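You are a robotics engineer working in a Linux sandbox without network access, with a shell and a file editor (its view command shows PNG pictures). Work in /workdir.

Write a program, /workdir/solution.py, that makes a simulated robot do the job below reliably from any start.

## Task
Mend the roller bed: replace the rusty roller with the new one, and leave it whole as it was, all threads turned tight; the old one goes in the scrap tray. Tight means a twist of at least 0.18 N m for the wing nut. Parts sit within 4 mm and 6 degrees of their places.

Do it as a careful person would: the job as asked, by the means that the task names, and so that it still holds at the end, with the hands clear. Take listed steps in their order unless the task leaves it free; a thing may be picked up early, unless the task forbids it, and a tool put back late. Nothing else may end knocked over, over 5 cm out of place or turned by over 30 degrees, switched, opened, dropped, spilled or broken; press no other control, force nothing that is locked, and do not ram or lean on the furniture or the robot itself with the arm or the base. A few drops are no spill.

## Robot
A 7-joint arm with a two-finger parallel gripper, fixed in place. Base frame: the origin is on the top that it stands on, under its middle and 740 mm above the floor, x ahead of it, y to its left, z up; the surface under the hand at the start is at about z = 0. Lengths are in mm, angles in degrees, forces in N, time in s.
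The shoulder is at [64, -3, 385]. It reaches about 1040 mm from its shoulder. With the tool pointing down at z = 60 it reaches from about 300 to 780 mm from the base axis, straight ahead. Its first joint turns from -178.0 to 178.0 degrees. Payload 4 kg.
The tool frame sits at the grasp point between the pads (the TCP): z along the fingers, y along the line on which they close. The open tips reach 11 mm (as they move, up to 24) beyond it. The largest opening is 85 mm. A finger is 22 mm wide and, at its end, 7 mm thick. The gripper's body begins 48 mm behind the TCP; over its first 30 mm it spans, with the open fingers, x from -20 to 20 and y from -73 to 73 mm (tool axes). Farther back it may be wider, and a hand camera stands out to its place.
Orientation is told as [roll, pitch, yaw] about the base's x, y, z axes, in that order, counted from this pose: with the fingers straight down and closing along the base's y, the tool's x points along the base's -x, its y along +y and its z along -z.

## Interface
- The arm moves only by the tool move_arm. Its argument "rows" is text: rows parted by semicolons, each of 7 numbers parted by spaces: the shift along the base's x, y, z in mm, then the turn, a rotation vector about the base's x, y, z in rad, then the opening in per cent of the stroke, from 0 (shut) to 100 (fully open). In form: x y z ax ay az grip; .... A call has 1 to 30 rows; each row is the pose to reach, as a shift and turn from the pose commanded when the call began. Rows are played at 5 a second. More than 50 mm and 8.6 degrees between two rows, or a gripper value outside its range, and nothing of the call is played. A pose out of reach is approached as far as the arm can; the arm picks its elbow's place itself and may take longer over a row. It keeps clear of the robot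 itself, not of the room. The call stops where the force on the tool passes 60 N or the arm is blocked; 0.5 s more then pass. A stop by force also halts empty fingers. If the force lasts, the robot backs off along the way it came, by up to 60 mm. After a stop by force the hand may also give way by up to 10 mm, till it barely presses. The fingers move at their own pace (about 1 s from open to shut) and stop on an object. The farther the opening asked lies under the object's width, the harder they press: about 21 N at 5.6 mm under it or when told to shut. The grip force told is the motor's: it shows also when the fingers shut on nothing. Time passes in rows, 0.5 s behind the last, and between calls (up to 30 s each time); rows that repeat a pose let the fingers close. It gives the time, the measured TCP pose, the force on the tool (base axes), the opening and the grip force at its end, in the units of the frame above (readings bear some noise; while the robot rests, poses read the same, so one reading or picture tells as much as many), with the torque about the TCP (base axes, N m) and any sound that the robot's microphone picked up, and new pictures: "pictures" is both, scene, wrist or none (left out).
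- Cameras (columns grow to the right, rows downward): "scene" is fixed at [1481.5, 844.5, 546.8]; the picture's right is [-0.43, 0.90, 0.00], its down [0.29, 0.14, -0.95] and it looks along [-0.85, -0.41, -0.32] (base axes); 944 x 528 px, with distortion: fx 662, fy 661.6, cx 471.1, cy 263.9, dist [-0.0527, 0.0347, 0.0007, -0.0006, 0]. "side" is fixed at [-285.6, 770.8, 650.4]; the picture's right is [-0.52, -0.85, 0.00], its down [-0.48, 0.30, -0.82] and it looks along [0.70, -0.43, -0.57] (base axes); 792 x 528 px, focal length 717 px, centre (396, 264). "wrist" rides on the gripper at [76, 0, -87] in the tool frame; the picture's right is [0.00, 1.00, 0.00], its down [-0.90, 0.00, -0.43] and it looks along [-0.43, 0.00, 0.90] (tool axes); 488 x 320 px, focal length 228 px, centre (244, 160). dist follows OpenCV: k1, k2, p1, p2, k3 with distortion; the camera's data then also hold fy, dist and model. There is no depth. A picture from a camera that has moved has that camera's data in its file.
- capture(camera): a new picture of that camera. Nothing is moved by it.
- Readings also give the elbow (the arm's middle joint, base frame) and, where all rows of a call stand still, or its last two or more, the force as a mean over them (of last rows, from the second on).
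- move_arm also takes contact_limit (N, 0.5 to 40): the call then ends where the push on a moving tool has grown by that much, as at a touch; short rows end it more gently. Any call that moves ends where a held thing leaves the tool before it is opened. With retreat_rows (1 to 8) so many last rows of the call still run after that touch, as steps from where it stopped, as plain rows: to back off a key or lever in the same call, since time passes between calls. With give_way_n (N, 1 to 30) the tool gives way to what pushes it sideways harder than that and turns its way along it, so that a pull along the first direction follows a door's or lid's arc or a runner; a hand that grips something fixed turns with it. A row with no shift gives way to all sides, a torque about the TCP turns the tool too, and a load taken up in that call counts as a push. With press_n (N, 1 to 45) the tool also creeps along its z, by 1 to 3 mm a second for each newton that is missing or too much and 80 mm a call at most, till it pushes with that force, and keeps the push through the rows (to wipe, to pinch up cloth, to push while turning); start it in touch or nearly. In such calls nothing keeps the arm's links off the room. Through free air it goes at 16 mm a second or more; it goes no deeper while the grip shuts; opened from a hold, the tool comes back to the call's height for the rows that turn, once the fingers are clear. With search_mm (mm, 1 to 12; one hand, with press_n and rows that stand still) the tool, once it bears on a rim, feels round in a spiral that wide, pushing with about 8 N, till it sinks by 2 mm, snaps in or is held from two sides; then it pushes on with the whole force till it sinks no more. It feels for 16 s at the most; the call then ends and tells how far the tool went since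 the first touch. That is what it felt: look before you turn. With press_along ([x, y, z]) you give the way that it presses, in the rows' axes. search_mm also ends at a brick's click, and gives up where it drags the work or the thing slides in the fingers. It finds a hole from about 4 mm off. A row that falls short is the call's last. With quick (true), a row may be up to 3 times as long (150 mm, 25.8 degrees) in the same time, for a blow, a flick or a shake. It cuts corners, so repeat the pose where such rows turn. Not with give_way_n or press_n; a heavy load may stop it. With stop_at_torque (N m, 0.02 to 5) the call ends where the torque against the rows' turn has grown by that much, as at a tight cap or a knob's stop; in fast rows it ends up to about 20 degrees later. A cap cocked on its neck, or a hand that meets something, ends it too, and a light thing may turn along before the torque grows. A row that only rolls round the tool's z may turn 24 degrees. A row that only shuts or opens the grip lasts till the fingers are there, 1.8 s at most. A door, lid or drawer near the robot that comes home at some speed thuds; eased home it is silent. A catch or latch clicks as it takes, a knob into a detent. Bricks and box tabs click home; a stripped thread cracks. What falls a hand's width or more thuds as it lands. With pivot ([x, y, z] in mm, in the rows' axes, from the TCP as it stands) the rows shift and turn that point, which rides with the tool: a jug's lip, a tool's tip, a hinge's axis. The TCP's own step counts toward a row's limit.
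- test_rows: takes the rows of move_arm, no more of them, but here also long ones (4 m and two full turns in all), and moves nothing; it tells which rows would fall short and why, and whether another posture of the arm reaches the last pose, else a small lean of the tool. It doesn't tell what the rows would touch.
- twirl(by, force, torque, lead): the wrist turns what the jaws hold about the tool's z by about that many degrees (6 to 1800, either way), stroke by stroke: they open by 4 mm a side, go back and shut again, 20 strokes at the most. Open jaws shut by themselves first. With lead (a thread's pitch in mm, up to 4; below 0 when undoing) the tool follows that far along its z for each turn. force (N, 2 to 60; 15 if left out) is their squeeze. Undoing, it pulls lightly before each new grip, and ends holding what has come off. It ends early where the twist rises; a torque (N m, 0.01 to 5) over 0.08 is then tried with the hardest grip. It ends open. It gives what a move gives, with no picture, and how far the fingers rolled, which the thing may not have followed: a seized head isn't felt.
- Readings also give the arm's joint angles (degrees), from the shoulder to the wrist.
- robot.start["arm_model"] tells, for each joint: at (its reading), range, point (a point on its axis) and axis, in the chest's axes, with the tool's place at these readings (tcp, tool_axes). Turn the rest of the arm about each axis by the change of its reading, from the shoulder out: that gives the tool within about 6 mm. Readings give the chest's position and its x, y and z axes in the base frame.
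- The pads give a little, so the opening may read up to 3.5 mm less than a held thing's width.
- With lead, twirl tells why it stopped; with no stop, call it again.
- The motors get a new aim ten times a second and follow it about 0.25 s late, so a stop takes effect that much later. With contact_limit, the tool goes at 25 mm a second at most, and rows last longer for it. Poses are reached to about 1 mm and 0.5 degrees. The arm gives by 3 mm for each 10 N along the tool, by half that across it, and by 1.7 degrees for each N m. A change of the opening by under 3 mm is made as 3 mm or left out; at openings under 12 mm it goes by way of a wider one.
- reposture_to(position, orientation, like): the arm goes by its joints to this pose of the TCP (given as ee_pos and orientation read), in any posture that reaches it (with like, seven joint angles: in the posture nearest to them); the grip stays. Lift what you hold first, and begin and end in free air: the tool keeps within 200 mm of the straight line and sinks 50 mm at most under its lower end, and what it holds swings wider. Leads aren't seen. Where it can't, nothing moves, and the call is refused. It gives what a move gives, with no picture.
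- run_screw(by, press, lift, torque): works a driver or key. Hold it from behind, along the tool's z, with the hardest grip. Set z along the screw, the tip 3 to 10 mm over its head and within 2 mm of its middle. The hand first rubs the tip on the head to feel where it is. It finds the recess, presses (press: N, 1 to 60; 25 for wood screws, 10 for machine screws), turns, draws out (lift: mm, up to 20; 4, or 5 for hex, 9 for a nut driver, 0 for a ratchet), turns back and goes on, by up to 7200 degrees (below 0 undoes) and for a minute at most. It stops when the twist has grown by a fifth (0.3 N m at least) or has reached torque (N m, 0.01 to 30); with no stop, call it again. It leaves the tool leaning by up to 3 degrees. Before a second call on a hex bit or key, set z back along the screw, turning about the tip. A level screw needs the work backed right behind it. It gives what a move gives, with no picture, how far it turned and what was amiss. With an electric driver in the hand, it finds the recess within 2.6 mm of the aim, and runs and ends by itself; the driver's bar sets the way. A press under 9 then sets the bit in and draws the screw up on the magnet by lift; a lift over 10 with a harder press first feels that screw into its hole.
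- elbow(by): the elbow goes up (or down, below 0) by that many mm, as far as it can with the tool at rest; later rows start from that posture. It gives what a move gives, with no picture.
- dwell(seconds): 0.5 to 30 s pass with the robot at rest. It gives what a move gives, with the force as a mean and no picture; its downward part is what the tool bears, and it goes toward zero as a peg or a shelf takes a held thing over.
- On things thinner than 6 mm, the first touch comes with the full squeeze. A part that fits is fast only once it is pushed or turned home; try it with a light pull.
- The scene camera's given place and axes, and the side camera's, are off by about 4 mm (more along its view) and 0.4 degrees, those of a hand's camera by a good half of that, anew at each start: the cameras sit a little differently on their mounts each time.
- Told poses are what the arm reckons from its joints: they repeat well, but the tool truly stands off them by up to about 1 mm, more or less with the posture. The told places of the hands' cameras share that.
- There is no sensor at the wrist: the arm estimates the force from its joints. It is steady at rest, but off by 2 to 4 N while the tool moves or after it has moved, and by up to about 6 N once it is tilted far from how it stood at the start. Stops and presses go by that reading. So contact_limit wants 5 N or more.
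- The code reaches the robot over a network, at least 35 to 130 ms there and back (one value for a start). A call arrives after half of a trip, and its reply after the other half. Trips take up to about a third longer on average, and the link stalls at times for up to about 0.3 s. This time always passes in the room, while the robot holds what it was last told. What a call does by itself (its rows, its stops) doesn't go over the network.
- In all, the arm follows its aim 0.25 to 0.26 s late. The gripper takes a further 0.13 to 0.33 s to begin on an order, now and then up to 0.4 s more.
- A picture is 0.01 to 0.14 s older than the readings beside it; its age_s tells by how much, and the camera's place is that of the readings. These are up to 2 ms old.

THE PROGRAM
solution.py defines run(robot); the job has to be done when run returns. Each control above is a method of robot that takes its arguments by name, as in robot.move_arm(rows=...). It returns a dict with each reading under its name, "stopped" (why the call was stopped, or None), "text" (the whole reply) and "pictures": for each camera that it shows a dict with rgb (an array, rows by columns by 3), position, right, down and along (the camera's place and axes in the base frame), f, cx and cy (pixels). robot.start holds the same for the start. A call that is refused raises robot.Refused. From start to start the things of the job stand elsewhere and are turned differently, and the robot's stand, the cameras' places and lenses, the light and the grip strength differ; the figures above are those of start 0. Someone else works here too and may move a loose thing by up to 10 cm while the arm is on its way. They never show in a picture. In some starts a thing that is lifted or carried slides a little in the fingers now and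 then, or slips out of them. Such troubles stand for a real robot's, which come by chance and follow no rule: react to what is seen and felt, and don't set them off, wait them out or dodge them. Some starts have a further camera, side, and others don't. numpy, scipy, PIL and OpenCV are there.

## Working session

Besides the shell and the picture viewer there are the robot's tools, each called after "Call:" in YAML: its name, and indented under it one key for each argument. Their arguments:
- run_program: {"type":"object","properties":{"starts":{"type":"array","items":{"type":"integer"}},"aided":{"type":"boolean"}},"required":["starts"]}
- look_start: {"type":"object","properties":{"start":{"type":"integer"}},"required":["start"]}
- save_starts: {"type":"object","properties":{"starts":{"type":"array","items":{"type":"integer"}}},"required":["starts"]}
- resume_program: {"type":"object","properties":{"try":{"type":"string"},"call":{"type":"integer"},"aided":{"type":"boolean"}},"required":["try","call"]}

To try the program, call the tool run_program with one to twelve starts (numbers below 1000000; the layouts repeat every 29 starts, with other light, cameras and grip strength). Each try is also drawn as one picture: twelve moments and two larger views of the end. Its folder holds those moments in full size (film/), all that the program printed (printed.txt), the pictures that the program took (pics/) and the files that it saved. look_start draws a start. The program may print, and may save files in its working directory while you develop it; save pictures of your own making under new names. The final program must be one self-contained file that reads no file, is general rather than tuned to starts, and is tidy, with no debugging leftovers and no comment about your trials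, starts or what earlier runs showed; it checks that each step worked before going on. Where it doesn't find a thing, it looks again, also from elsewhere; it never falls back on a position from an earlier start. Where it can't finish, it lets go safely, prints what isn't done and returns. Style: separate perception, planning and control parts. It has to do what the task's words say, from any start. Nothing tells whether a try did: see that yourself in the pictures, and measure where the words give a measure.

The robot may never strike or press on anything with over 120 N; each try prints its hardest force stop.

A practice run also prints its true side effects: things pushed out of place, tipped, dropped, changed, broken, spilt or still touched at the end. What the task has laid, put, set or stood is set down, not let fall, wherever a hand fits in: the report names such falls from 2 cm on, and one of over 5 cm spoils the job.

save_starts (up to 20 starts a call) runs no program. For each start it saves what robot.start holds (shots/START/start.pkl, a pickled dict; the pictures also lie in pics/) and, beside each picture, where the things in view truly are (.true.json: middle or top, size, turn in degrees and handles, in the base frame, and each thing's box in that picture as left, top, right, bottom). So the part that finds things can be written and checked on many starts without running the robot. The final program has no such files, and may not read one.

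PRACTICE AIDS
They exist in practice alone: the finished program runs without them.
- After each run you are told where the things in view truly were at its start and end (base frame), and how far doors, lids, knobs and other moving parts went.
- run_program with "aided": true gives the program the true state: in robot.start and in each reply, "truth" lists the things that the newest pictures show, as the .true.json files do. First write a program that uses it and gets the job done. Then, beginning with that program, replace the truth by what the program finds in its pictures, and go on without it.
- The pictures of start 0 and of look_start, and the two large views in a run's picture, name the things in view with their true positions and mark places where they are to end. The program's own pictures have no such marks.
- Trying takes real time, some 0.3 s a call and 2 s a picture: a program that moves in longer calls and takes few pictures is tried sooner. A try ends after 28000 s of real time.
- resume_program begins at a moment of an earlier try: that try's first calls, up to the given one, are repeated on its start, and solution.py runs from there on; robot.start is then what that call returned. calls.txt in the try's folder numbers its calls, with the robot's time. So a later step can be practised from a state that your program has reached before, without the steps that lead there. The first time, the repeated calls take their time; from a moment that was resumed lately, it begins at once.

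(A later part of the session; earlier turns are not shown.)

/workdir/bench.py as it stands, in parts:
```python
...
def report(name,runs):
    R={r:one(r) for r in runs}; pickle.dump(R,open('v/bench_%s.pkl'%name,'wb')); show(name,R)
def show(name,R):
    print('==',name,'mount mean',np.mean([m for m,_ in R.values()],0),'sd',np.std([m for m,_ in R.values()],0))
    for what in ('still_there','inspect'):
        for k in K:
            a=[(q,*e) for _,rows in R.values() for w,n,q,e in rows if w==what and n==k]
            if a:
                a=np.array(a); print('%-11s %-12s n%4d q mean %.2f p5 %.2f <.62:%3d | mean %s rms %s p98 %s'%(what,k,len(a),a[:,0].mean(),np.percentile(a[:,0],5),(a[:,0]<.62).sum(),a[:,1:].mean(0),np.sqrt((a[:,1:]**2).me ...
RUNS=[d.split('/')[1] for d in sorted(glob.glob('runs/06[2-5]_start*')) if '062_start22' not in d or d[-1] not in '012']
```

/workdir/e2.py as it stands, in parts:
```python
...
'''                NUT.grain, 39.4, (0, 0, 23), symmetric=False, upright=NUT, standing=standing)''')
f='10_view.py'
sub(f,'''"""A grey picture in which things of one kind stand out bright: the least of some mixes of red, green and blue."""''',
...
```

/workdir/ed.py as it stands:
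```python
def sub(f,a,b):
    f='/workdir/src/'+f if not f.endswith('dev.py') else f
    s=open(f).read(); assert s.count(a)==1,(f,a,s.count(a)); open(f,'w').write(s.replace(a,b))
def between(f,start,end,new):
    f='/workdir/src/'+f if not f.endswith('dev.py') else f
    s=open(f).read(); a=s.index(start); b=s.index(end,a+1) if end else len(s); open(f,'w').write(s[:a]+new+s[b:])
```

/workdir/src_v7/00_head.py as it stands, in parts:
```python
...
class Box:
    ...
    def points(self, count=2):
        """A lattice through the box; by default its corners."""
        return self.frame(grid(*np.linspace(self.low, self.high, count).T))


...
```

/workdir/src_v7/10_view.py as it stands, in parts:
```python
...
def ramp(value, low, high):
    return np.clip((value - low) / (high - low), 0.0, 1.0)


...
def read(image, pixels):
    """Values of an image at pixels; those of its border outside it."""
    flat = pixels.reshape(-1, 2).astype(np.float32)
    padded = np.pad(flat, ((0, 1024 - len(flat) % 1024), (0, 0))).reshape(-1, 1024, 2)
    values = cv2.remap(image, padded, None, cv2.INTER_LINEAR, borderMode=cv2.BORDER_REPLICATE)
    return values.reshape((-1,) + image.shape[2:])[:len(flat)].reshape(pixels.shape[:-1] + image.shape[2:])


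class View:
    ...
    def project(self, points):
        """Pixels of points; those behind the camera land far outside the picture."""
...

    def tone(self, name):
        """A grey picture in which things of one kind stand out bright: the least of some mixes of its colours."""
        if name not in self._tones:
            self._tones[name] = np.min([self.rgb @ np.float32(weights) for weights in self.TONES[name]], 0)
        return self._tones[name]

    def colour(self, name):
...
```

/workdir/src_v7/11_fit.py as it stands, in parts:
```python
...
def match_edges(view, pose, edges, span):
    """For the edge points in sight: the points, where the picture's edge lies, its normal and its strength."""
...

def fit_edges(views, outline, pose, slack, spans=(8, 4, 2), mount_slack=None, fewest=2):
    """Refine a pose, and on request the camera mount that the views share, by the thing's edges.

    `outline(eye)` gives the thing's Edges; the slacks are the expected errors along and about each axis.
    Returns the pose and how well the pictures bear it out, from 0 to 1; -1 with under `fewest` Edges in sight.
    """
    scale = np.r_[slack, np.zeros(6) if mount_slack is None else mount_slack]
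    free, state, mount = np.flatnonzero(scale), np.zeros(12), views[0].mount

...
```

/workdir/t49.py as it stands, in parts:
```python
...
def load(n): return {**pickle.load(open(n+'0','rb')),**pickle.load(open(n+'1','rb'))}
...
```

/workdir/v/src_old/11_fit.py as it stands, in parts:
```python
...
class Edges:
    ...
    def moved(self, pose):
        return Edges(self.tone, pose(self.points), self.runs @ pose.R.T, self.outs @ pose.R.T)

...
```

```bash
cd /workdir && cat bench.py b1.py
```

```text
from lib import *
import lib,sys,re
np.set_printoptions(precision=1,suppress=True,linewidth=200)
f=lambda t:np.array([float(x) for x in t.split()])
P=lambda m:Pose(f(m[0]),Rotation.from_euler('xyz',f(m[1]),degrees=True).as_matrix())
K={'side guide':GUIDE,'bridge':BRIDGE,'new roller':NEW_ROLLER,'rusty roller':RUSTY_ROLLER,'wing nut':NUT}
def true_err(l,kind,pose):
    name={'bridge':'gauge bridge'}.get(kind.name,kind.name); T=[t for t in l['truth'] or [] if t['name']==name]
    if not T: return None
    c=pose((0,0,0 if kind.round else kind.boxes[0].high[2]/2)); t=min(T,key=lambda t:np.linalg.norm(c-t['centre']))
    if t['tilt']>30 and not kind.round: return None
    return turn('z',-pose.yaw)@(c-t['centre'])
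def one(run,setup=None):
    log=open('runs/%s/log.txt'%run).read(); L=looks(run)
    n0=int(re.search(r'> remove wing nut #(\d+)',log)[1]); ns=[n for n in sorted(L) if n<=n0]
    bed=P(re.search(r'= \[([^\]]*)\]\[([^\]]*)\] mount',log).groups())
    z=[n for n in ns if not L[n]['mount'].any()][-3:]; close=[n for n in ns if L[n]['mount'].any() and L[n]['T'].p[2]<200][:2]
    vs=[lview(L[n],mount=np.zeros(6)) for n in z]
    bed,mount=lib.calibrate(vs,bed); vs+=[lview(L[n],mount=mount) for n in close]; bed,mount=lib.calibrate(vs,bed)
    rows=[]
    for m in re.finditer(r'(still_there|inspect) #(\d+) \w+ q[\d.-]+ \[([^\]]*)\]\[([^\]]*)\] ERR \[([^\]]*)\]',log):
        l=L.get(int(m[2]))
        if l is None or np.abs(f(m[5])).max()>9: continue
        v=lview(l,mount=mount)
        if m[1]=='inspect':
            kind=K.get(l['held'])
            if kind is None: continue
            qs=[]; old=lib.fit_edges
            def spy(*a,**k):
                r=old(*a,**k); qs.append(r[1]); return r
            lib.fit_edges=spy; h=lib.find_in_hand(v,l['T'],kind,Pose(*l['hold'])); lib.fit_edges=old
            pose,q=l['T']@(h or Pose(*l['hold'])),max(qs)
        else:
            kind=K[re.findall(r'> (?:take|get_free) ([a-z ]+) #',log[:m.start()])[-1]]
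            pose,q=lib.fit_edges([v],kind.outline,P((m[3],m[4])),lying_slack(kind),fewest=1)
        e=true_err(l,kind,pose)
        if e is not None and q>=0: rows.append((m[1],kind.name,q,e))
    return mount,rows
def report(name,runs):
    R={r:one(r) for r in runs}; pickle.dump(R,open('v/bench_%s.pkl'%name,'wb')); show(name,R)
def show(name,R):
    print('==',name,'mount mean',np.mean([m for m,_ in R.values()],0),'sd',np.std([m for m,_ in R.values()],0))
    for what in ('still_there','inspect'):
        for k in K:
            a=[(q,*e) for _,rows in R.values() for w,n,q,e in rows if w==what and n==k]
            if a:
                a=np.array(a); print('%-11s %-12s n%4d q mean %.2f p5 %.2f <.62:%3d | mean %s rms %s p98 %s'%(what,k,len(a),a[:,0].mean(),np.percentile(a[:,0],5),(a[:,0]<.62).sum(),a[:,1:].mean(0),np.sqrt((a[:,1:]**2).mean(0)),np.percentile(np.abs(a[:,1:]),98,axis=0)))
RUNS=[d.split('/')[1] for d in sorted(glob.glob('runs/06[2-5]_start*')) if '062_start22' not in d or d[-1] not in '012']
from bench import *
G=float(sys.argv[1])
def match_edges(view, pose, edges, span):
    seen = edges.moved(pose)
    pixels = view.project(seen.points)
    run = view.project(seen.points + 0.5 * seen.runs) - pixels
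    run /= np.linalg.norm(run, axis=1, keepdims=True) + 1e-9
    normal = run[:, ::-1] * (1, -1)
    normal *= np.sign(np.sum(normal * (view.project(seen.points + 0.5 * seen.outs) - pixels), 1))[:, None]
    keep = np.max([read(view.cover, pixels + k * normal) for k in (-2, 2)], 0) < seen.points[:, 2]
    pixels, run, normal = pixels[keep], run[keep], normal[keep]
    steps = np.arange(-span - 1, span + 1.1, 0.5)
    lines = pixels[:, None] + steps[:, None] * normal[:, None]
    key=edges.tone+'lin'
    if key not in view._tones: view._tones[key]=np.min([view.rgb**G @ np.float32(w) for w in view.TONES[edges.tone]], 0)
    def falls(image):
        profile = np.mean([read(image, lines + k * run[:, None]) for k in (-0.7, 0, 0.7)], 0)
        return profile[:, :-2] - profile[:, 2:]
    fall, lin, steps = falls(view.tone(edges.tone)), falls(view._tones[key]), steps[1:-1]
    peak = 1 + np.argmax((fall * np.exp(-0.5 * (steps / span) ** 2))[:, 1:-1], 1)
    strength=fall[np.arange(len(peak)), peak]
    near=np.abs(steps-steps[peak][:,None])<1.6
    peak = 1 + np.argmax(np.where(near,lin,-9)[:, 1:-1], 1)
    before, top, after = (lin[np.arange(len(peak)), peak + k] for k in (-1, 0, 1))
    offset = steps[peak] + np.clip(0.25 * (after - before) / np.maximum(2 * top - before - after, 1e-6), -0.5, 0.5)
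    return edges.points[keep], pixels + offset[:, None] * normal, normal, ramp(strength, 0.015, 0.08)
if G!=1: lib.match_edges=match_edges
report('g%s'%G,RUNS)
```

```bash
cd /workdir && cat src/00_head.py src/05_shapes.py; cat lib.py
```

```text
"""Mend the roller bed: swap the rusty roller for the new one and rebuild the bed.

Perception finds the things in the pictures, planning chooses grips, parking places
and paths, control moves the arm, and the job strings the steps together.
Lengths are in mm, angles in degrees, and everything is in the robot's base frame
unless it is said to be in a thing's own frame.
"""
import contextlib
import copy
import functools
import heapq
import itertools
from dataclasses import dataclass

import cv2
import numpy as np
from scipy import ndimage
from scipy.spatial.transform import Rotation


class Trouble(Exception):
    """A step cannot be done."""


class Setback(Trouble):
    """A step went wrong, but may be tried again."""


class Blocked(Setback):
    """The hand does not get where it should."""


class Lost(Setback):
    """A thing is not where it should be, on the bench or in the hand."""

    def __init__(self, thing):
        super().__init__(f"the {thing.kind.name} is not where it should be")
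        thing.lost = True


# ======================================================================================
# Geometry
# ======================================================================================

def turn(axis, degrees):
    """Rotation matrix about the axis 'x', 'y' or 'z'."""
    return Rotation.from_euler(axis, degrees, degrees=True).as_matrix()


def wrap(degrees, period=360.0):
    return (degrees + period / 2) % period - period / 2


def unit(vector):
    return vector / np.linalg.norm(vector, axis=-1, keepdims=True)


def grid(xs, ys, zs):
    """All combinations of the given coordinates, as rows."""
    return np.stack(np.meshgrid(xs, ys, zs, indexing="ij"), -1).reshape(-1, 3).astype(float)


def disc(centre, radius, step):
    """Grid points on the bench around a centre."""
    offsets = np.arange(-radius, radius + 1, step)
    points = grid(offsets, offsets, [0])
    return points[np.linalg.norm(points, axis=1) <= radius] + (centre[0], centre[1], 0)


def with_yaws(centres, yaws):
    """Level poses, as rows of x, y and yaw."""
    return np.column_stack([np.repeat(centres[:, :2], len(yaws), 0), np.tile(yaws, len(centres))])


def placed(poses, points):
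    """Points of a thing's frame for each of many level poses."""
    c, s = np.cos(np.radians(poses[:, 2:])), np.sin(np.radians(poses[:, 2:]))
    x, y, z = points.T
    return np.stack([poses[:, :1] + c * x - s * y, poses[:, 1:2] + s * x + c * y, z + 0 * c], -1)


class Pose:
    """A frame: its origin p and its axes, the columns of R."""

    def __init__(self, p=(0, 0, 0), R=None):
        self.p = np.array(p, float)
        self.R = np.eye(3) if R is None else np.array(R, float)

    @staticmethod
    def flat(x, y, yaw, z=0.0):
        return Pose((x, y, z), turn("z", yaw))

    @property
    def yaw(self):
        return float(np.degrees(np.arctan2(self.R[1, 0], self.R[0, 0])))

    @property
    def tilt(self):
        return float(np.degrees(np.arccos(np.clip(self.R[2, 2], -1, 1))))

    def __call__(self, points):
        return np.asarray(points, float) @ self.R.T + self.p

    def __matmul__(self, other):
        return Pose(self(other.p), self.R @ other.R)

    def inverse(self):
        return Pose(-self.R.T @ self.p, self.R.T)

    def local(self, points):
        return (np.asarray(points, float) - self.p) @ self.R

    def shifted(self, shift):
        return Pose(self.p + shift, self.R)

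    def raised(self, height):
        return self.shifted((0, 0, height))

    def at_height(self, z):
        return self.raised(z - self.p[2])

    def backed(self, distance):
        """This frame moved back along its own z."""
        return self.shifted(-distance * self.R[:, 2])

    def turned(self, axis, degrees):
        """This frame turned about one of its own axes."""
        return Pose(self.p, self.R @ turn(axis, degrees))

    def swung(self, point, spin):
        """This frame turned about a point by a rotation matrix."""
        return Pose(point + spin @ (self.p - point), spin @ self.R)

    def nudged(self, change):
        """This frame moved in its own axes by three shifts and three turns."""
        return self @ Pose(change[:3], Rotation.from_rotvec(np.radians(change[3:])).as_matrix())

    def toward(self, other, share):
        spin = Rotation.from_matrix(self.R.T @ other.R).as_rotvec()
        return Pose(self.p + share * (other.p - self.p), self.R @ Rotation.from_rotvec(share * spin).as_matrix())

    def distance(self, other):
        return float(np.linalg.norm(other.p - self.p))

    def angle(self, other):
        return float(np.degrees(Rotation.from_matrix(other.R @ self.R.T).magnitude()))

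    def near(self, other, distance, angle):
        return self.distance(other) < distance and self.angle(other) < angle


class Box:
    """A box between two corners of a frame."""

    def __init__(self, low, high, frame=Pose()):
        self.low, self.high, self.frame = np.minimum(low, high) * 1.0, np.maximum(low, high) * 1.0, frame

    @staticmethod
    def standing(length, width, top, x=0.0, y=0.0, foot=0.0):
        return Box((x - length / 2, y - width / 2, foot), (x + length / 2, y + width / 2, top))

    def points(self, count=2):
        """A lattice through the box; by default its corners."""
        return self.frame(grid(*np.linspace(self.low, self.high, count).T))


def moved(boxes, pose):
    return [Box(box.low, box.high, pose @ box.frame) for box in boxes]


class Solids:
    """Boxes, stacked for quick tests."""

    def __init__(self, boxes):
        self.centres = np.array([box.frame((box.low + box.high) / 2) for box in boxes])
        self.axes = np.array([box.frame.R for box in boxes])
        self.halves = np.array([(box.high - box.low) / 2 for box in boxes])

    def hold(self, points):
        """Which of the points lie within these boxes."""
        local = np.einsum("pfi,fia->pfa", points[:, None] - self.centres, self.axes)
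        return (np.abs(local) < self.halves).all(-1).any(-1)

    def gap(self, pose, fixed):
        """The least gap between these boxes, riding on a pose, and fixed ones; below 0 if they meet."""
        axes = pose.R @ self.axes
        apart = fixed.centres - pose(self.centres)[:, None]
        cosines = np.abs(axes.transpose(0, 2, 1)[:, None] @ fixed.axes)
        own = np.abs(apart @ axes) - self.halves[:, None] - np.einsum("mfab,fb->mfa", cosines, fixed.halves)
        other = (np.abs(np.einsum("mfi,fib->mfb", apart, fixed.axes)) - fixed.halves
                 - np.einsum("mfab,ma->mfb", cosines, self.halves))
        return float(np.maximum(own.max(-1), other.max(-1)).min())


# ======================================================================================
# The shapes of the things. The bed's frame has x along the guides, its origin on the
# bench. A part's frame has x along it; its origin is under its middle, a roller's in it.
# ======================================================================================

RAIL_Y, RAIL_TOP, PIN_X, PIN_TOP = 95.0, 54.0, 132.5, 70.0
GUIDE_SIZE, BRIDGE_SIZE = (300.0, 24.0, 28.0), (216.0, 32.0, 30.0)
PIN_HOLE_RADIUS, STUD_HOLE_RADIUS = 4.5, 5.15
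GUIDE_TOP = RAIL_TOP + GUIDE_SIZE[2]
BRIDGE_TOP = GUIDE_TOP + BRIDGE_SIZE[2]
STUD_TOP, THREAD_TOP, PITCH = 127.0, 119.7, 1.25
SLOTS_X, SLOT_Z = (-96.0, -32.0, 32.0, 96.0), 47.0
ROLLER_RADIUS, ROLLER_BODY, ROLLER_LENGTH, AXLE_WIDTH = 19.0, 156.0, 200.0, 10.0
NUT_SIZE, HUB_TOP, WING_HALF, WING_TIP_Z = (40.0, 17.0, 21.7), 10.8, 1.9, 14.7
FOOT_RADIUS, HUB_RADIUS, BORE_RADIUS = 8.3, 6.8, 3.5
REST_SIZE = (130.0, 70.0, 8.0)
TRAY_SIZE, TRAY_FLOOR = (260.0, 130.0, 40.0), 4.0
LEAFLET_WIDTH, LEAFLET_DEPTH, LEAFLET_SHEET, LEAFLET_LEAN = 420.0, 193.0, 300.0, 27.7

# Seen from the side: the corners (x, z) of the half at x > 0, from the foot up.
GUIDE_PROFILE = [(0, 0), (150, 0), (150, 28), (0, 28)]
BRIDGE_PROFILE = [(0, 18), (82, 18), (82, 0), (108, 0), (108, 30), (0, 30)]
NUT_PROFILE = [(0, 0), (8.3, 0), (8, 2), (17.5, 6), (20, 12), (20, 17.5), (17.5, 21.7), (13.8, 21.7),
               (6.5, 11), (0, 11)]

FRAME_BOXES = ([Box.standing(GUIDE_SIZE[0], GUIDE_SIZE[1], RAIL_TOP, y=y) for y in (-RAIL_Y, RAIL_Y)]
               + [Box.standing(34, 274, 12, x=x) for x in (-127, 127)]
               + [Box.standing(8, 8, STUD_TOP, y=y) for y in (-RAIL_Y, RAIL_Y)]
               + [Box.standing(8, 8, PIN_TOP, x, y) for x in (-PIN_X, PIN_X) for y in (-RAIL_Y, RAIL_Y)])
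ROLLER_BOXES = [Box.standing(ROLLER_BODY + 4, 2 * ROLLER_RADIUS, ROLLER_RADIUS, foot=-ROLLER_RADIUS),
                Box.standing(ROLLER_LENGTH, AXLE_WIDTH, AXLE_WIDTH / 2, foot=-AXLE_WIDTH / 2)]
REST_BOXES = [Box.standing(*REST_SIZE)] + [Box.standing(17, 62, 20, x=x) for x in (-56.5, 56.5)]
TRAY_BOXES = ([Box.standing(TRAY_SIZE[0], 5, TRAY_SIZE[2], y=side * (TRAY_SIZE[1] - 5) / 2) for side in (-1, 1)]
              + [Box.standing(5, TRAY_SIZE[1], TRAY_SIZE[2], x=end * (TRAY_SIZE[0] - 5) / 2) for end in (-1, 1)]
              + [Box.standing(*TRAY_SIZE[:2], TRAY_FLOOR)])
LEAFLET_SLOPE = Pose(R=turn("x", -LEAFLET_LEAN))
LEAFLET_BOXES = [Box((-LEAFLET_WIDTH / 2, 0, 0), (LEAFLET_WIDTH / 2, 6, LEAFLET_SHEET), LEAFLET_SLOPE),
                 Box.standing(LEAFLET_WIDTH, LEAFLET_DEPTH - 100, 190, y=LEAFLET_DEPTH / 2 + 50)]
STAND_BOXES = [Box.standing(240, 436, 97, foot=55), Box.standing(230, 230, 55),
               Box.standing(70, 70, 900, -60, 170), Box.standing(110, 110, 420, x=60)]


def tip_reach(opening):
    """How far the finger tips stand beyond the TCP."""
    return float(np.interp(opening, (0, 24, 38, 50, 68, 85), (24, 24, 22.5, 20.5, 16.5, 11)))


def finger_boxes(opening):
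    """The fingers and their links, in the tool's frame."""
    half, tip = opening / 2, tip_reach(opening)
    boxes = [Box((-20, -58 - half / 3, -95), (20, 58 + half / 3, tip - 75))]
    for side in (-1, 1):
        boxes += [Box((-11, side * half, tip - 14), (11, side * (half + 7.5), tip)),
                  Box((-11, side * half, tip - 38), (11, side * (half + 13), tip - 14)),
                  Box((-18, side * (half + 1), tip - 46), (18, side * (half + 22), tip - 38)),
                  Box((-18, side * (half + 1), tip - 75), (18, side * (half + 32), tip - 46))]
    return boxes


def hand_boxes(opening):
    """The fingers, the gripper's body with what is mounted on it, and the wrist."""
    return finger_boxes(opening) + [Box((-20, -30, -76), (20, 30, -48)),
                                    Box((-62, -40, -150), (40, 40, -76)), Box((35, -16, -125), (100, 16, -80)),
                                    Box((0, -48, -170), (88, 48, -135)), Box((-55, -55, -365), (55, 55, -140))]


class Edges:
    """Points on the border of a patch that is bright in a tone, with the border's run and outward way."""

    def __init__(self, tone, points, runs, outs):
        self.tone, self.points = tone, np.asarray(points, float)
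        self.runs = np.broadcast_to(runs, self.points.shape).astype(float)
        self.outs = np.broadcast_to(outs, self.points.shape).astype(float)

    def only(self, keep):
        return Edges(self.tone, self.points[keep], self.runs[keep], self.outs[keep])

    def moved(self, pose):
        return Edges(self.tone, pose(self.points), self.runs @ pose.R.T, self.outs @ pose.R.T)

    def facing_away(self, eye):
        """The part whose side face is hidden from the eye, so that the border is a clean one."""
        return self.only(np.sum(unit(eye - self.points) * self.outs, 1) < 0.03)


def rectangle(tone, length, width, z, corner=3.0):
    """The sides and the ends of a level rectangle."""
    sides = grid(np.linspace(-1, 1, int(length / 4)) * (length / 2 - corner), [-width / 2, width / 2], [z])
    ends = grid([-length / 2, length / 2], np.linspace(-1, 1, int(width / 2.5)) * (width / 2 - corner), [z])
    return [Edges(tone, sides, (1, 0, 0), np.sign(sides) * (0, 1, 0)),
            Edges(tone, ends, (0, 1, 0), np.sign(ends) * (1, 0, 0))]


def circle(tone, centre, radius, hollow=False, count=16):
    angles = np.arange(count) * 2 * np.pi / count
    rays = np.column_stack([np.cos(angles), np.sin(angles), 0 * angles])
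    return Edges(tone, centre + radius * rays, np.cross((0, 0, 1), rays), -rays if hollow else rays)


def bar_outline(tone, size, holes, eye):
    return ([edges.facing_away(eye) for edges in rectangle(tone, *size)]
            + [circle(tone, (x, 0, size[2]), radius, hollow=True) for x, radius in holes])


def guide_outline(eye):
    holes = [(-PIN_X, PIN_HOLE_RADIUS), (0, STUD_HOLE_RADIUS), (PIN_X, PIN_HOLE_RADIUS)]
    return bar_outline("white", GUIDE_SIZE, holes, eye)


def bridge_outline(eye):
    return bar_outline("yellow", BRIDGE_SIZE, [(-RAIL_Y, STUD_HOLE_RADIUS), (RAIL_Y, STUD_HOLE_RADIUS)], eye)


def bed_outline(eye):
    """The edges of the whole bed that its nuts and bridge leave free."""
    seat = Pose.flat(0, 0, 90, GUIDE_TOP)
    outline = [edges.moved(seat) for edges in bar_outline("yellow", BRIDGE_SIZE, (), seat.local(eye))]
    for y in (-RAIL_Y, RAIL_Y):
        seat = Pose((0, y, RAIL_TOP))
        outline += [edges.only(np.abs(edges.points[:, 0]) > 35).moved(seat) for edges in guide_outline(seat.local(eye))]
    return outline


def roller_outline(tone, eye):
    """The two sides of a roller and the near halves of its end rims."""
    def rays(angles):
        return np.column_stack([0 * angles, np.sin(angles), np.cos(angles)])

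    toward, graze = np.arctan2(eye[1], eye[2]), np.arccos(min(1.0, ROLLER_RADIUS / np.hypot(eye[1], eye[2])))
    sides = np.repeat(rays(toward + np.array([-graze, graze])), 24, 0)
    along = np.tile(grid(np.linspace(-1, 1, 24) * (ROLLER_BODY / 2 - 4), [0], [0]), (2, 1))
    arc = rays(toward + np.linspace(-0.7, 0.7, 12) * graze)
    return ([Edges(tone, along + ROLLER_RADIUS * sides, (1, 0, 0), sides)]
            + [Edges(tone, ROLLER_RADIUS * arc + (end * ROLLER_BODY / 2, 0, 0), np.cross((1, 0, 0), arc), (end, 0, 0))
               for end in (-1, 1)])


def nut_outline(eye):
    """The ring on top of the hub and the tips of the wings."""
    ring = circle("steel", (0, 0, HUB_TOP), HUB_RADIUS, count=24)
    tips = grid([-17, -16, -15, -14, 14, 15, 16, 17], [-WING_HALF, WING_HALF], [NUT_SIZE[2]])
    return [ring.only(np.abs(ring.points[:, 1]) > 2.5), circle("steel", (0, 0, HUB_TOP), BORE_RADIUS, hollow=True),
            Edges("steel", tips, (1, 0, 0), np.sign(tips) * (0, 1, 0))]


def upturned_nut_outline(eye):
    """The ring of the foot and the lower rims of the wings."""
    ring = circle("steel", (0, 0, 0), FOOT_RADIUS, count=24)
    rims = grid([-16, -14.5, -13, -11.5, 11.5, 13, 14.5, 16], [-WING_HALF, WING_HALF], [0])
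    rims[:, 2] = np.interp(np.abs(rims[:, 0]), *np.transpose(NUT_PROFILE[2:4]))
    return [ring.only(np.abs(ring.points[:, 1]) > 2.5), circle("steel", (0, 0, 0), BORE_RADIUS, hollow=True),
            Edges("steel", rims, (1, 0, 0), np.sign(rims) * (0, 1, 0))]


def side_outline(tone, profile, y, step):
    """The border of a part's side face, which lies at this y: its steep stretches, its upper and its lower ones."""
    rows = []
    for (x0, z0), (x1, z1) in zip(profile, profile[1:]):
        length = np.hypot(x1 - x0, z1 - z0)
        count, dx, dz = int(np.ceil(length / min(step, length / 4 + 1))), (x1 - x0) / length, (z1 - z0) / length
        rows += [[(end * (x0 + dx * s), y, z0 + dz * s), (end * dx, 0, dz), (end * dz, 0, -dx)]
                 for s in (np.arange(count) + 0.5) * length / count for end in (-1, 1)]
    edges = Edges(tone, *np.transpose(rows, (1, 0, 2)))
    steep = np.abs(edges.outs[:, 0]) > 0.7
    return [edges.only(steep)] + [edges.only(~steep & (way * edges.outs[:, 2] > 0)) for way in (1, -1)]


def tray_outline(eye):
    return [edges.only(way * edges.outs.sum(1) > 0).facing_away(eye)
            for edges in rectangle("red", *TRAY_SIZE, corner=15) for way in (-1, 1)]


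def rest_outline(eye):
    return rectangle("wood", *REST_SIZE)


def leaflet_outline(eye):
    """The foot and the lower sides of the sheet. Its frame lies at the middle of its foot, y to its back."""
    slope = LEAFLET_SLOPE.R[:, 2]
    foot = Edges("white", grid(np.linspace(-0.48, 0.48, 40) * LEAFLET_WIDTH, [0], [2]), (1, 0, 0), (0, -1, 0))
    return [foot] + [Edges("white", np.outer(np.linspace(10, 200, 20), slope) + (side * LEAFLET_WIDTH / 2, 0, 0),
                           slope, (side, 0, 0)) for side in (-1, 1)]


@dataclass(frozen=True, eq=False)
class Kind:
    """What things of one sort share. A part that lies on its side is a sort of its own."""
    name: str
    boxes: list
    outline: object
    grain: float                # the step of a search for it
    width: float = 0.0          # between the pads
    grip: tuple = (0, 0, 0)     # the TCP's usual place in its frame
    shifts: tuple = (0,)        # how far from there it may be taken, along its x
    round: bool = False
    symmetric: bool = True      # the same when turned half round
    upright: object = None      # if it lies on its side: the Kind that it is when it stands,
    standing: Pose = None       # and the frame of that Kind in its own

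    @property
    def lying_z(self):
        """The height of its frame over what it lies on."""
        return ROLLER_RADIUS if self.round else 0.0

    @property
    def reach(self):
        """How far it spreads from its frame."""
        return max(np.linalg.norm(box.points()[:, :2], axis=1).max() for box in self.boxes)

    @property
    def core(self):
        """Points well inside its main body."""
        box = self.boxes[0]
        margin = np.minimum(6, (box.high - box.low) / 2)
        return Box(box.low + margin, box.high - margin, box.frame).points(15)

    @property
    def small(self):
        return self.reach < 40

    @property
    def upturned(self):
        return bool(self.upright) and self.standing.tilt > 150


def toppled_bar(kind, tone, profile, width, grip):
    """A bar that lies on its side. It is taken by the upper rims of its top and its underside."""
    _, thickness, height = kind.boxes[0].high - kind.boxes[0].low
    standing = Pose((0, height / 2, thickness / 2), turn("x", 90))
    border = [edges.moved(standing) for edges in side_outline(tone, profile, thickness / 2, 4)]
    arch = border[2].only(np.abs(border[2].points[:, 1]) < height / 2 - 1)

    def outline(eye):
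        return [edges.facing_away(eye) for edges in border] + [arch]

    return Kind(kind.name, moved(kind.boxes, standing), outline, kind.grain, width, grip, (0, 15, -15, 30),
                symmetric=not len(arch.points), upright=kind, standing=standing)


def upturned_bridge():
    """The bridge with its feet up. It is taken by its plate."""
    (foot_x, foot_height), sides = BRIDGE_PROFILE[1], rectangle("yellow", *BRIDGE_SIZE)[0]
    plate = sides.only(np.abs(sides.points[:, 0]) < foot_x - 4).moved(Pose((0, 0, -foot_height)))
    feet = sides.only(np.abs(sides.points[:, 0]) > foot_x + 2)

    def outline(eye):
        return [edges.facing_away(eye) for edges in (plate, feet)] + bridge_outline(eye)[1:]

    return Kind(BRIDGE.name, BRIDGE.boxes, outline, BRIDGE.grain, BRIDGE.width, (0, 0, 26), (0, 15, -15, 30),
                upright=BRIDGE, standing=Pose((0, 0, BRIDGE_SIZE[2]), turn("x", 179.9)))


def toppled_nut(roll, tilt):
    """A nut that rests on its hub and one wing, or on both wings. It is taken by the wing tips, over its frame."""
    axes = turn("z", 90) @ turn("y", roll) @ turn("x", tilt)
    hull = np.concatenate([circle("steel", (0, 0, z), 8).points for z in (0, HUB_TOP)]
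                          + [grid([-x, x], [-WING_HALF, WING_HALF], [z]) for x, z in NUT_PROFILE]) @ axes.T
    standing = Pose((-WING_TIP_Z * axes[0, 2], 0, -hull[:, 2].min()), axes)
    border = side_outline("steel", NUT_PROFILE, WING_HALF, 1.5)
    wings = [edges.only(np.abs(edges.points[:, 0]) > FOOT_RADIUS) for edges in border]
    foot_line = border[2].only(border[2].points[:, 2] == 0)

    def outline(eye):
        groups = upturned_nut_outline(eye)
        if tilt < 150:
            groups = wings + (groups[:2] if unit(standing.local(eye))[2] < -0.3 else [foot_line])
        return [edges.moved(standing) for edges in groups]

    return Kind(NUT.name, [Box(hull.min(0) + standing.p, hull.max(0) + standing.p)], outline,
                NUT.grain, 39.4, (0, 0, 23), symmetric=False, upright=NUT, standing=standing)


NUT = Kind("wing nut", [Box.standing(*NUT_SIZE)], nut_outline, 2.2, 16.7, (0, 0, 26))
GUIDE = Kind("side guide", [Box.standing(*GUIDE_SIZE)], guide_outline, 7, 24, (0, 0, 30), (0, 25, -25, 50))
BRIDGE = Kind("bridge", [Box.standing(*BRIDGE_SIZE)], bridge_outline, 9, 32, (16, 0, 32), (0, 20, -32, -52))
NEW_ROLLER, RUSTY_ROLLER = (
    Kind(name, ROLLER_BOXES, functools.partial(roller_outline, tone), 11, 38, (4, 0, 10), (0, 12, 24, 36, 48), True)
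    for name, tone in (("new roller", "steel"), ("rusty roller", "rust")))
TRAY = Kind("scrap tray", TRAY_BOXES, tray_outline, 20)
REST = Kind("roller rest", REST_BOXES, rest_outline, 8)
LEAFLET = Kind("leaflet", LEAFLET_BOXES, leaflet_outline, 20, symmetric=False)
TOPPLED = {NUT: [toppled_nut(-17, 90), toppled_nut(17, 90), toppled_nut(0, 118), toppled_nut(0, 179)],
           GUIDE: [toppled_bar(GUIDE, "white", GUIDE_PROFILE, 28, (0, 0, 41))],
           BRIDGE: [toppled_bar(BRIDGE, "yellow", BRIDGE_PROFILE, 12, (0, -9, 44)), upturned_bridge()]}


@dataclass(eq=False)
class Thing:
    """One thing of the job: where it is, where it belongs on the bed and where it is to wait."""
    kind: Kind
    pose: Pose
    seat: Pose = None
    parking: Pose = None
    lost: bool = False
    missed_at: Pose = None      # the pose in which a close look has failed to show it
    tried: tuple = ()           # the tool's poses in which the fingers have failed to take it

    @property
    def boxes(self):
        return moved(self.kind.boxes, self.pose)

    @property
    def seated(self):
        return self.pose is self.seat
import glob,pickle,numpy as np,cv2,time,util,mont
exec(''.join(open(f).read() for f in sorted(glob.glob('/workdir/src/*.py'))),globals())
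def surveys():
    for f in sorted(glob.glob('/workdir/runs/01[34]_start*/survey.pkl')):
        yield int(f.split('start')[1].split('/')[0]),pickle.load(open(f,'rb'))
def tr(T,name): return [t for t in T if t['name']==name]
def draw(view,pose,outline,k=2,col=(0,0,255),im=None):
    if im is None: im=cv2.resize(np.asarray(view.picture['rgb'])[...,::-1].copy(),None,fx=k,fy=k,interpolation=cv2.INTER_CUBIC)
    for e in outline(pose.local(view.camera.p)):
        for u in view.project(pose(e.points)):
            cv2.circle(im,tuple(np.round(((u+.5)*k-.5)*16).astype(int).tolist()),12,col,-1,cv2.LINE_AA,4)
    return im
def sview(d,mount=np.zeros(6)):
    T=tool_pose(d['reading'])
    return View(d['pic'],mount).behind(moved(finger_boxes(d['reading']['gripper_width']),T),True)
import os
def fitted():
    if os.path.exists('/workdir/v/fitted.pkl'): F=pickle.load(open('/workdir/v/fitted.pkl','rb'))
    else: F={}
    for i,S in surveys():
        if i not in F:
            vs=[sview(d) for d in S['data']]
            r1,q1=fit_edges(vs[:1],bed_outline,spot_bed(vs[:1])[0],(10,10,0,0,0,5))
            p,q=fit_edges(vs,bed_outline,r1,(5,5,1,.2,.2,2),mount_slack=(2.5,2.5,2.5,.3,.3,.3))
            F[i]=(p.p,p.R,vs[0].mount); pickle.dump(F,open('/workdir/v/fitted.pkl','wb'))
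        T=util.load(i)[1]+[t for d in S['data'] for t in d['truth']]; p=Pose(*F[i][:2])
        if p.local(tr(T,'rusty roller')[0]['centre'])[0]<0: p=p@Pose.flat(0,0,180)
        yield i,S,[sview(d,F[i][2]) for d in S['data']],p,T
def looks(run):
    d=sorted(glob.glob('/workdir/runs/%s*'%run))[0]
    L=pickle.load(open(d+'/looks.pkl','rb'))
    F=sorted(glob.glob(d+'/pics/*_wrist.png'),key=lambda f:int(os.path.basename(f).split('_')[0]))
    F=[f for f in F if not os.path.basename(f).startswith('000')]
    F=F[len(F)-len(L):] if len(F)>len(L) else F
    for l,f in zip(L,F):
        l['file']=f; l['T']=Pose(*l['tool'])
    return {l['n']:l for l in L}
def lview(l,mask=True,mount=None):
    pic=dict(l['pic'],rgb=cv2.imread(l['file'])[...,::-1])
    v=View(pic,l['mount'] if mount is None else mount); v.picture=pic
    return v.behind(moved(finger_boxes(l['width']),l['T']),True) if mask else v
```

```bash
cd /workdir && rm -rf src_v8 && cp -r src src_v8 && cat > e12.py <<'EOF'
from ed import *
sub('10_view.py','''    def tone(self, name):
        """A grey picture in which things of one kind stand out bright: the least of some mixes of its colours."""
        if name not in self._tones:
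            self._tones[name] = np.min([self.rgb @ np.float32(weights) for weights in self.TONES[name]], 0)
        return self._tones[name]
''','''    def tone(self, name, gamma=1.0):
        """A grey picture in which things of one kind stand out bright: the least of some mixes of its colours."""
        if (name, gamma) not in self._tones:
            rgb = self.rgb ** gamma
            self._tones[name, gamma] = np.min([rgb @ np.float32(weights) for weights in self.TONES[name]], 0)
        return self._tones[name, gamma]
''')
between('11_fit.py','def match_edges(','def fit_edges(','''def match_edges(view, pose, edges, span):
    """For the edge points in sight: the points, where the picture's edge lies, its normal and its strength.

    An edge is located in linear light, where blur does not shift it; not so on steel, whose glints would outshine it.
    """
    seen = edges.moved(pose)
    pixels = view.project(seen.points)
    run = view.project(seen.points + 0.5 * seen.runs) - pixels
    run /= np.linalg.norm(run, axis=1, keepdims=True) + 1e-9
    normal = run[:, ::-1] * (1, -1)
    normal *= np.sign(np.sum(normal * (view.project(seen.points + 0.5 * seen.outs) - pixels), 1))[:, None]
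    keep = np.max([read(view.cover, pixels + k * normal) for k in (-2, 2)], 0) < seen.points[:, 2]
    pixels, run, normal = pixels[keep], run[keep], normal[keep]
    steps = np.arange(-span - 1, span + 1.1, 0.5)
    lines = pixels[:, None] + steps[:, None] * normal[:, None]

    def falls(gamma):
        profile = np.mean([read(view.tone(edges.tone, gamma), lines + k * run[:, None]) for k in (-0.7, 0, 0.7)], 0)
        return profile[:, :-2] - profile[:, 2:]

    rows, steps, fall = np.arange(len(pixels)), steps[1:-1], falls(1.0)
    peak = 1 + np.argmax((fall * np.exp(-0.5 * (steps / span) ** 2))[:, 1:-1], 1)
    strength = ramp(fall[rows, peak], 0.015, 0.08)
    if edges.tone != "steel":
        fall = falls(2.2)
        peak = 1 + np.argmax(np.where(np.abs(steps - steps[peak, None]) < 1.6, fall, -np.inf)[:, 1:-1], 1)
    before, top, after = (fall[rows, peak + k] for k in (-1, 0, 1))
    offset = steps[peak] + np.clip(0.25 * (after - before) / np.maximum(2 * top - before - after, 1e-6), -0.5, 0.5)
    return edges.points[keep], pixels + offset[:, None] * normal, normal, strength


''')
EOF
PYTHONPATH=. python3 e12.py && sed -n '/def match_edges/,/def fit_edges/p' src/11_fit.py | tail -12; grep -n "_tones\|\.tone(" src/*.py dev.py
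cat > b2.py <<'EOF'
from bench import *
show('base',pickle.load(open('v/bench_g1.0.pkl','rb')))
show('g2.2',pickle.load(open('v/bench_g2.2.pkl','rb')))
report('new',RUNS)
EOF
ls v/bench*; time python3 b2.py
```

```text
    rows, steps, fall = np.arange(len(pixels)), steps[1:-1], falls(1.0)
    peak = 1 + np.argmax((fall * np.exp(-0.5 * (steps / span) ** 2))[:, 1:-1], 1)
    strength = ramp(fall[rows, peak], 0.015, 0.08)
    if edges.tone != "steel":
        fall = falls(2.2)
        peak = 1 + np.argmax(np.where(np.abs(steps - steps[peak, None]) < 1.6, fall, -np.inf)[:, 1:-1], 1)
    before, top, after = (fall[rows, peak + k] for k in (-1, 0, 1))
    offset = steps[peak] + np.clip(0.25 * (after - before) / np.maximum(2 * top - before - after, 1e-6), -0.5, 0.5)
    return edges.points[keep], pixels + offset[:, None] * normal, normal, strength


def fit_edges(views, outline, pose, slack, spans=(8, 4, 2), mount_slack=None, fewest=2):
src/10_view.py:43:        self._tones, self._colours = {}, {}
src/10_view.py:90:        if (name, gamma) not in self._tones:
src/10_view.py:92:            self._tones[name, gamma] = np.min([rgb @ np.float32(weights) for weights in self.TONES[name]], 0)
src/10_view.py:93:        return self._tones[name, gamma]
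src/11_fit.py:31:            image, pixels = view.tone(groups[0].tone), view.project(inner)
src/11_fit.py:66:        profile = np.mean([read(view.tone(edges.tone, gamma), lines + k * run[:, None]) for k in (-0.7, 0, 0.7)], 0)
src/12_find.py:70:    for image in (view.tone("steel"), -view.tone("yellow")):
v/bench_g1.0.pkl
v/bench_g2.2.pkl
== base mount mean [ 0.4  0.3 -0.3  0.1 -0.1 -0. ] sd [1.4 1.4 1.7 0.1 0.2 0.2]
still_there side guide   n 134 q mean 0.96 p5 0.77 <.62:  1 | mean [ 0.1 -0.1  0.1] rms [0.9 0.9 0.5] p98 [2.1 1.9 1. ]
still_there bridge       n  77 q mean 0.88 p5 0.57 <.62:  8 | mean [-0.   0.1  0.1] rms [0.9 0.8 0.5] p98 [1.9 2.  1.2]
still_there new roller   n  73 q mean 0.84 p5 0.71 <.62:  1 | mean [-0.3 -0.2 -0.6] rms [1.1 0.8 1.2] p98 [2.5 1.7 2.8]
still_there wing nut     n 137 q mean 0.96 p5 0.86 <.62:  1 | mean [ 0.2 -0.2 -0. ] rms [1.  0.8 0.1] p98 [2.6 1.8 0.2]
inspect     side guide   n 543 q mean 0.95 p5 0.84 <.62:  0 | mean [-0.1 -0.2 -0.2] rms [1.6 0.9 0.7] p98 [1.6 2.1 1.6]
inspect     bridge       n 282 q mean 0.95 p5 0.85 <.62:  9 | mean [-0.1  0.1 -0.8] rms [0.9 0.8 1.6] p98 [2.2 1.8 3.7]
inspect     new roller   n 142 q mean 0.90 p5 0.74 <.62:  1 | mean [-0.4 -0.1 -0.6] rms [1.4 0.8 1.6] p98 [3.1 1.7 4.5]
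inspect     rusty roller n 134 q mean 0.94 p5 0.88 <.62:  0 | mean [-0.2 -0.1  0.5] rms [0.9 0.8 1.1] p98 [2.  1.8 2.5]
inspect     wing nut     n 267 q mean 0.74 p5 0.10 <.62: 68 | mean [ 0.4 -0.2 -0.3] rms [1.  0.6 0.7] p98 [2.1 1.5 1.5]
== g2.2 mount mean [ 0.2  0.3 -0.9  0.1 -0.  -0. ] sd [1.4 1.4 1.8 0.1 0.1 0.2]
still_there side guide   n 134 q mean 0.99 p5 0.92 <.62:  0 | mean [-0.  -0.1 -0.1] rms [0.7 0.8 0.3] p98 [1.5 1.7 0.8]
still_there bridge       n  77 q mean 1.00 p5 0.99 <.62:  0 | mean [-0.   0.  -0.4] rms [0.8 0.7 0.7] p98 [1.5 1.7 1.3]
still_there new roller   n  73 q mean 0.80 p5 0.66 <.62:  3 | mean [-0.3 -0.1 -1. ] rms [1.2 0.7 1.4] p98 [2.4 1.4 2.9]
still_there wing nut     n 137 q mean 0.97 p5 0.86 <.62:  1 | mean [ 0.1 -0.1 -0. ] rms [0.9 0.7 0.1] p98 [2.2 1.6 0.1]
inspect     side guide   n 543 q mean 0.95 p5 0.84 <.62:  0 | mean [-0.2 -0.2 -0.4] rms [1.2 0.8 0.8] p98 [1.6 1.8 1.7]
inspect     bridge       n 282 q mean 0.95 p5 0.84 <.62:  9 | mean [-0.1  0.  -0.5] rms [0.9 0.7 1. ] p98 [1.8 1.6 2.3]
inspect     new roller   n 142 q mean 0.89 p5 0.74 <.62:  1 | mean [-0.4 -0.1 -0.7] rms [1.2 0.8 1.3] p98 [2.4 1.6 3.9]
inspect     rusty roller n 134 q mean 0.94 p5 0.86 <.62:  0 | mean [-0.2 -0.2 -0.2] rms [0.8 0.8 0.9] p98 [1.7 1.8 2.5]
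inspect     wing nut     n 267 q mean 0.71 p5 0.14 <.62: 78 | mean [ 0.3 -0.2 -0.3] rms [0.9 0.6 0.7] p98 [1.9 1.5 1.4]
== new mount mean [ 0.2  0.3 -0.9  0.1 -0.  -0. ] sd [1.4 1.4 1.8 0.1 0.1 0.2]
still_there side guide   n 134 q mean 0.99 p5 0.92 <.62:  0 | mean [-0.  -0.1 -0.1] rms [0.7 0.8 0.3] p98 [1.5 1.7 0.8]
still_there bridge       n  77 q mean 1.00 p5 0.99 <.62:  0 | mean [-0.   0.  -0.4] rms [0.8 0.7 0.7] p98 [1.5 1.7 1.3]
still_there new roller   n  73 q mean 0.84 p5 0.69 <.62:  1 | mean [-0.1 -0.1  0. ] rms [1.1 0.8 0.9] p98 [2.2 1.6 2.1]
still_there wing nut     n 137 q mean 0.95 p5 0.84 <.62:  1 | mean [ 0.2 -0.1 -0. ] rms [0.9 0.7 0.1] p98 [2.2 1.6 0.2]
inspect     side guide   n 543 q mean 0.95 p5 0.84 <.62:  0 | mean [-0.2 -0.2 -0.4] rms [1.2 0.8 0.8] p98 [1.6 1.8 1.7]
inspect     bridge       n 282 q mean 0.95 p5 0.84 <.62:  9 | mean [-0.1  0.  -0.5] rms [0.9 0.7 1. ] p98 [1.8 1.6 2.3]
inspect     new roller   n 142 q mean 0.90 p5 0.75 <.62:  1 | mean [-0.3 -0.1 -0.1] rms [1.3 0.8 1.4] p98 [2.7 1.6 4.1]
inspect     rusty roller n 134 q mean 0.94 p5 0.86 <.62:  0 | mean [-0.2 -0.2 -0.2] rms [0.8 0.8 0.9] p98 [1.7 1.8 2.5]
inspect     wing nut     n 267 q mean 0.73 p5 0.13 <.62: 68 | mean [ 0.3 -0.2 -0.3] rms [0.9 0.6 0.7] p98 [2.  1.5 1.5]
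real	3m6.767s
user	2m59.411s
sys	0m1.846s
```

```bash
cd /workdir && awk 'length>120{print FILENAME": "FNR}' src/*.py; ./build.sh dev; cat build.sh; grep -n "DROP\|drop" dev.py | head
```

```text
2538 solution.py
#!/bin/bash
cd /workdir; if [ "$1" = dev ]; then cat src/*.py dev.py > solution.py; else cat src/*.py > solution.py; fi
python3 -m pyflakes solution.py 2>/dev/null; python3 -c "import ast;ast.parse(open('solution.py').read())"; wc -l solution.py
84:        _S['ev'].append('DROP %s #%d z%.0f' % (str(e)[4:16], _S['n'] - 1, self.arm.pose.p[2])); raise
```

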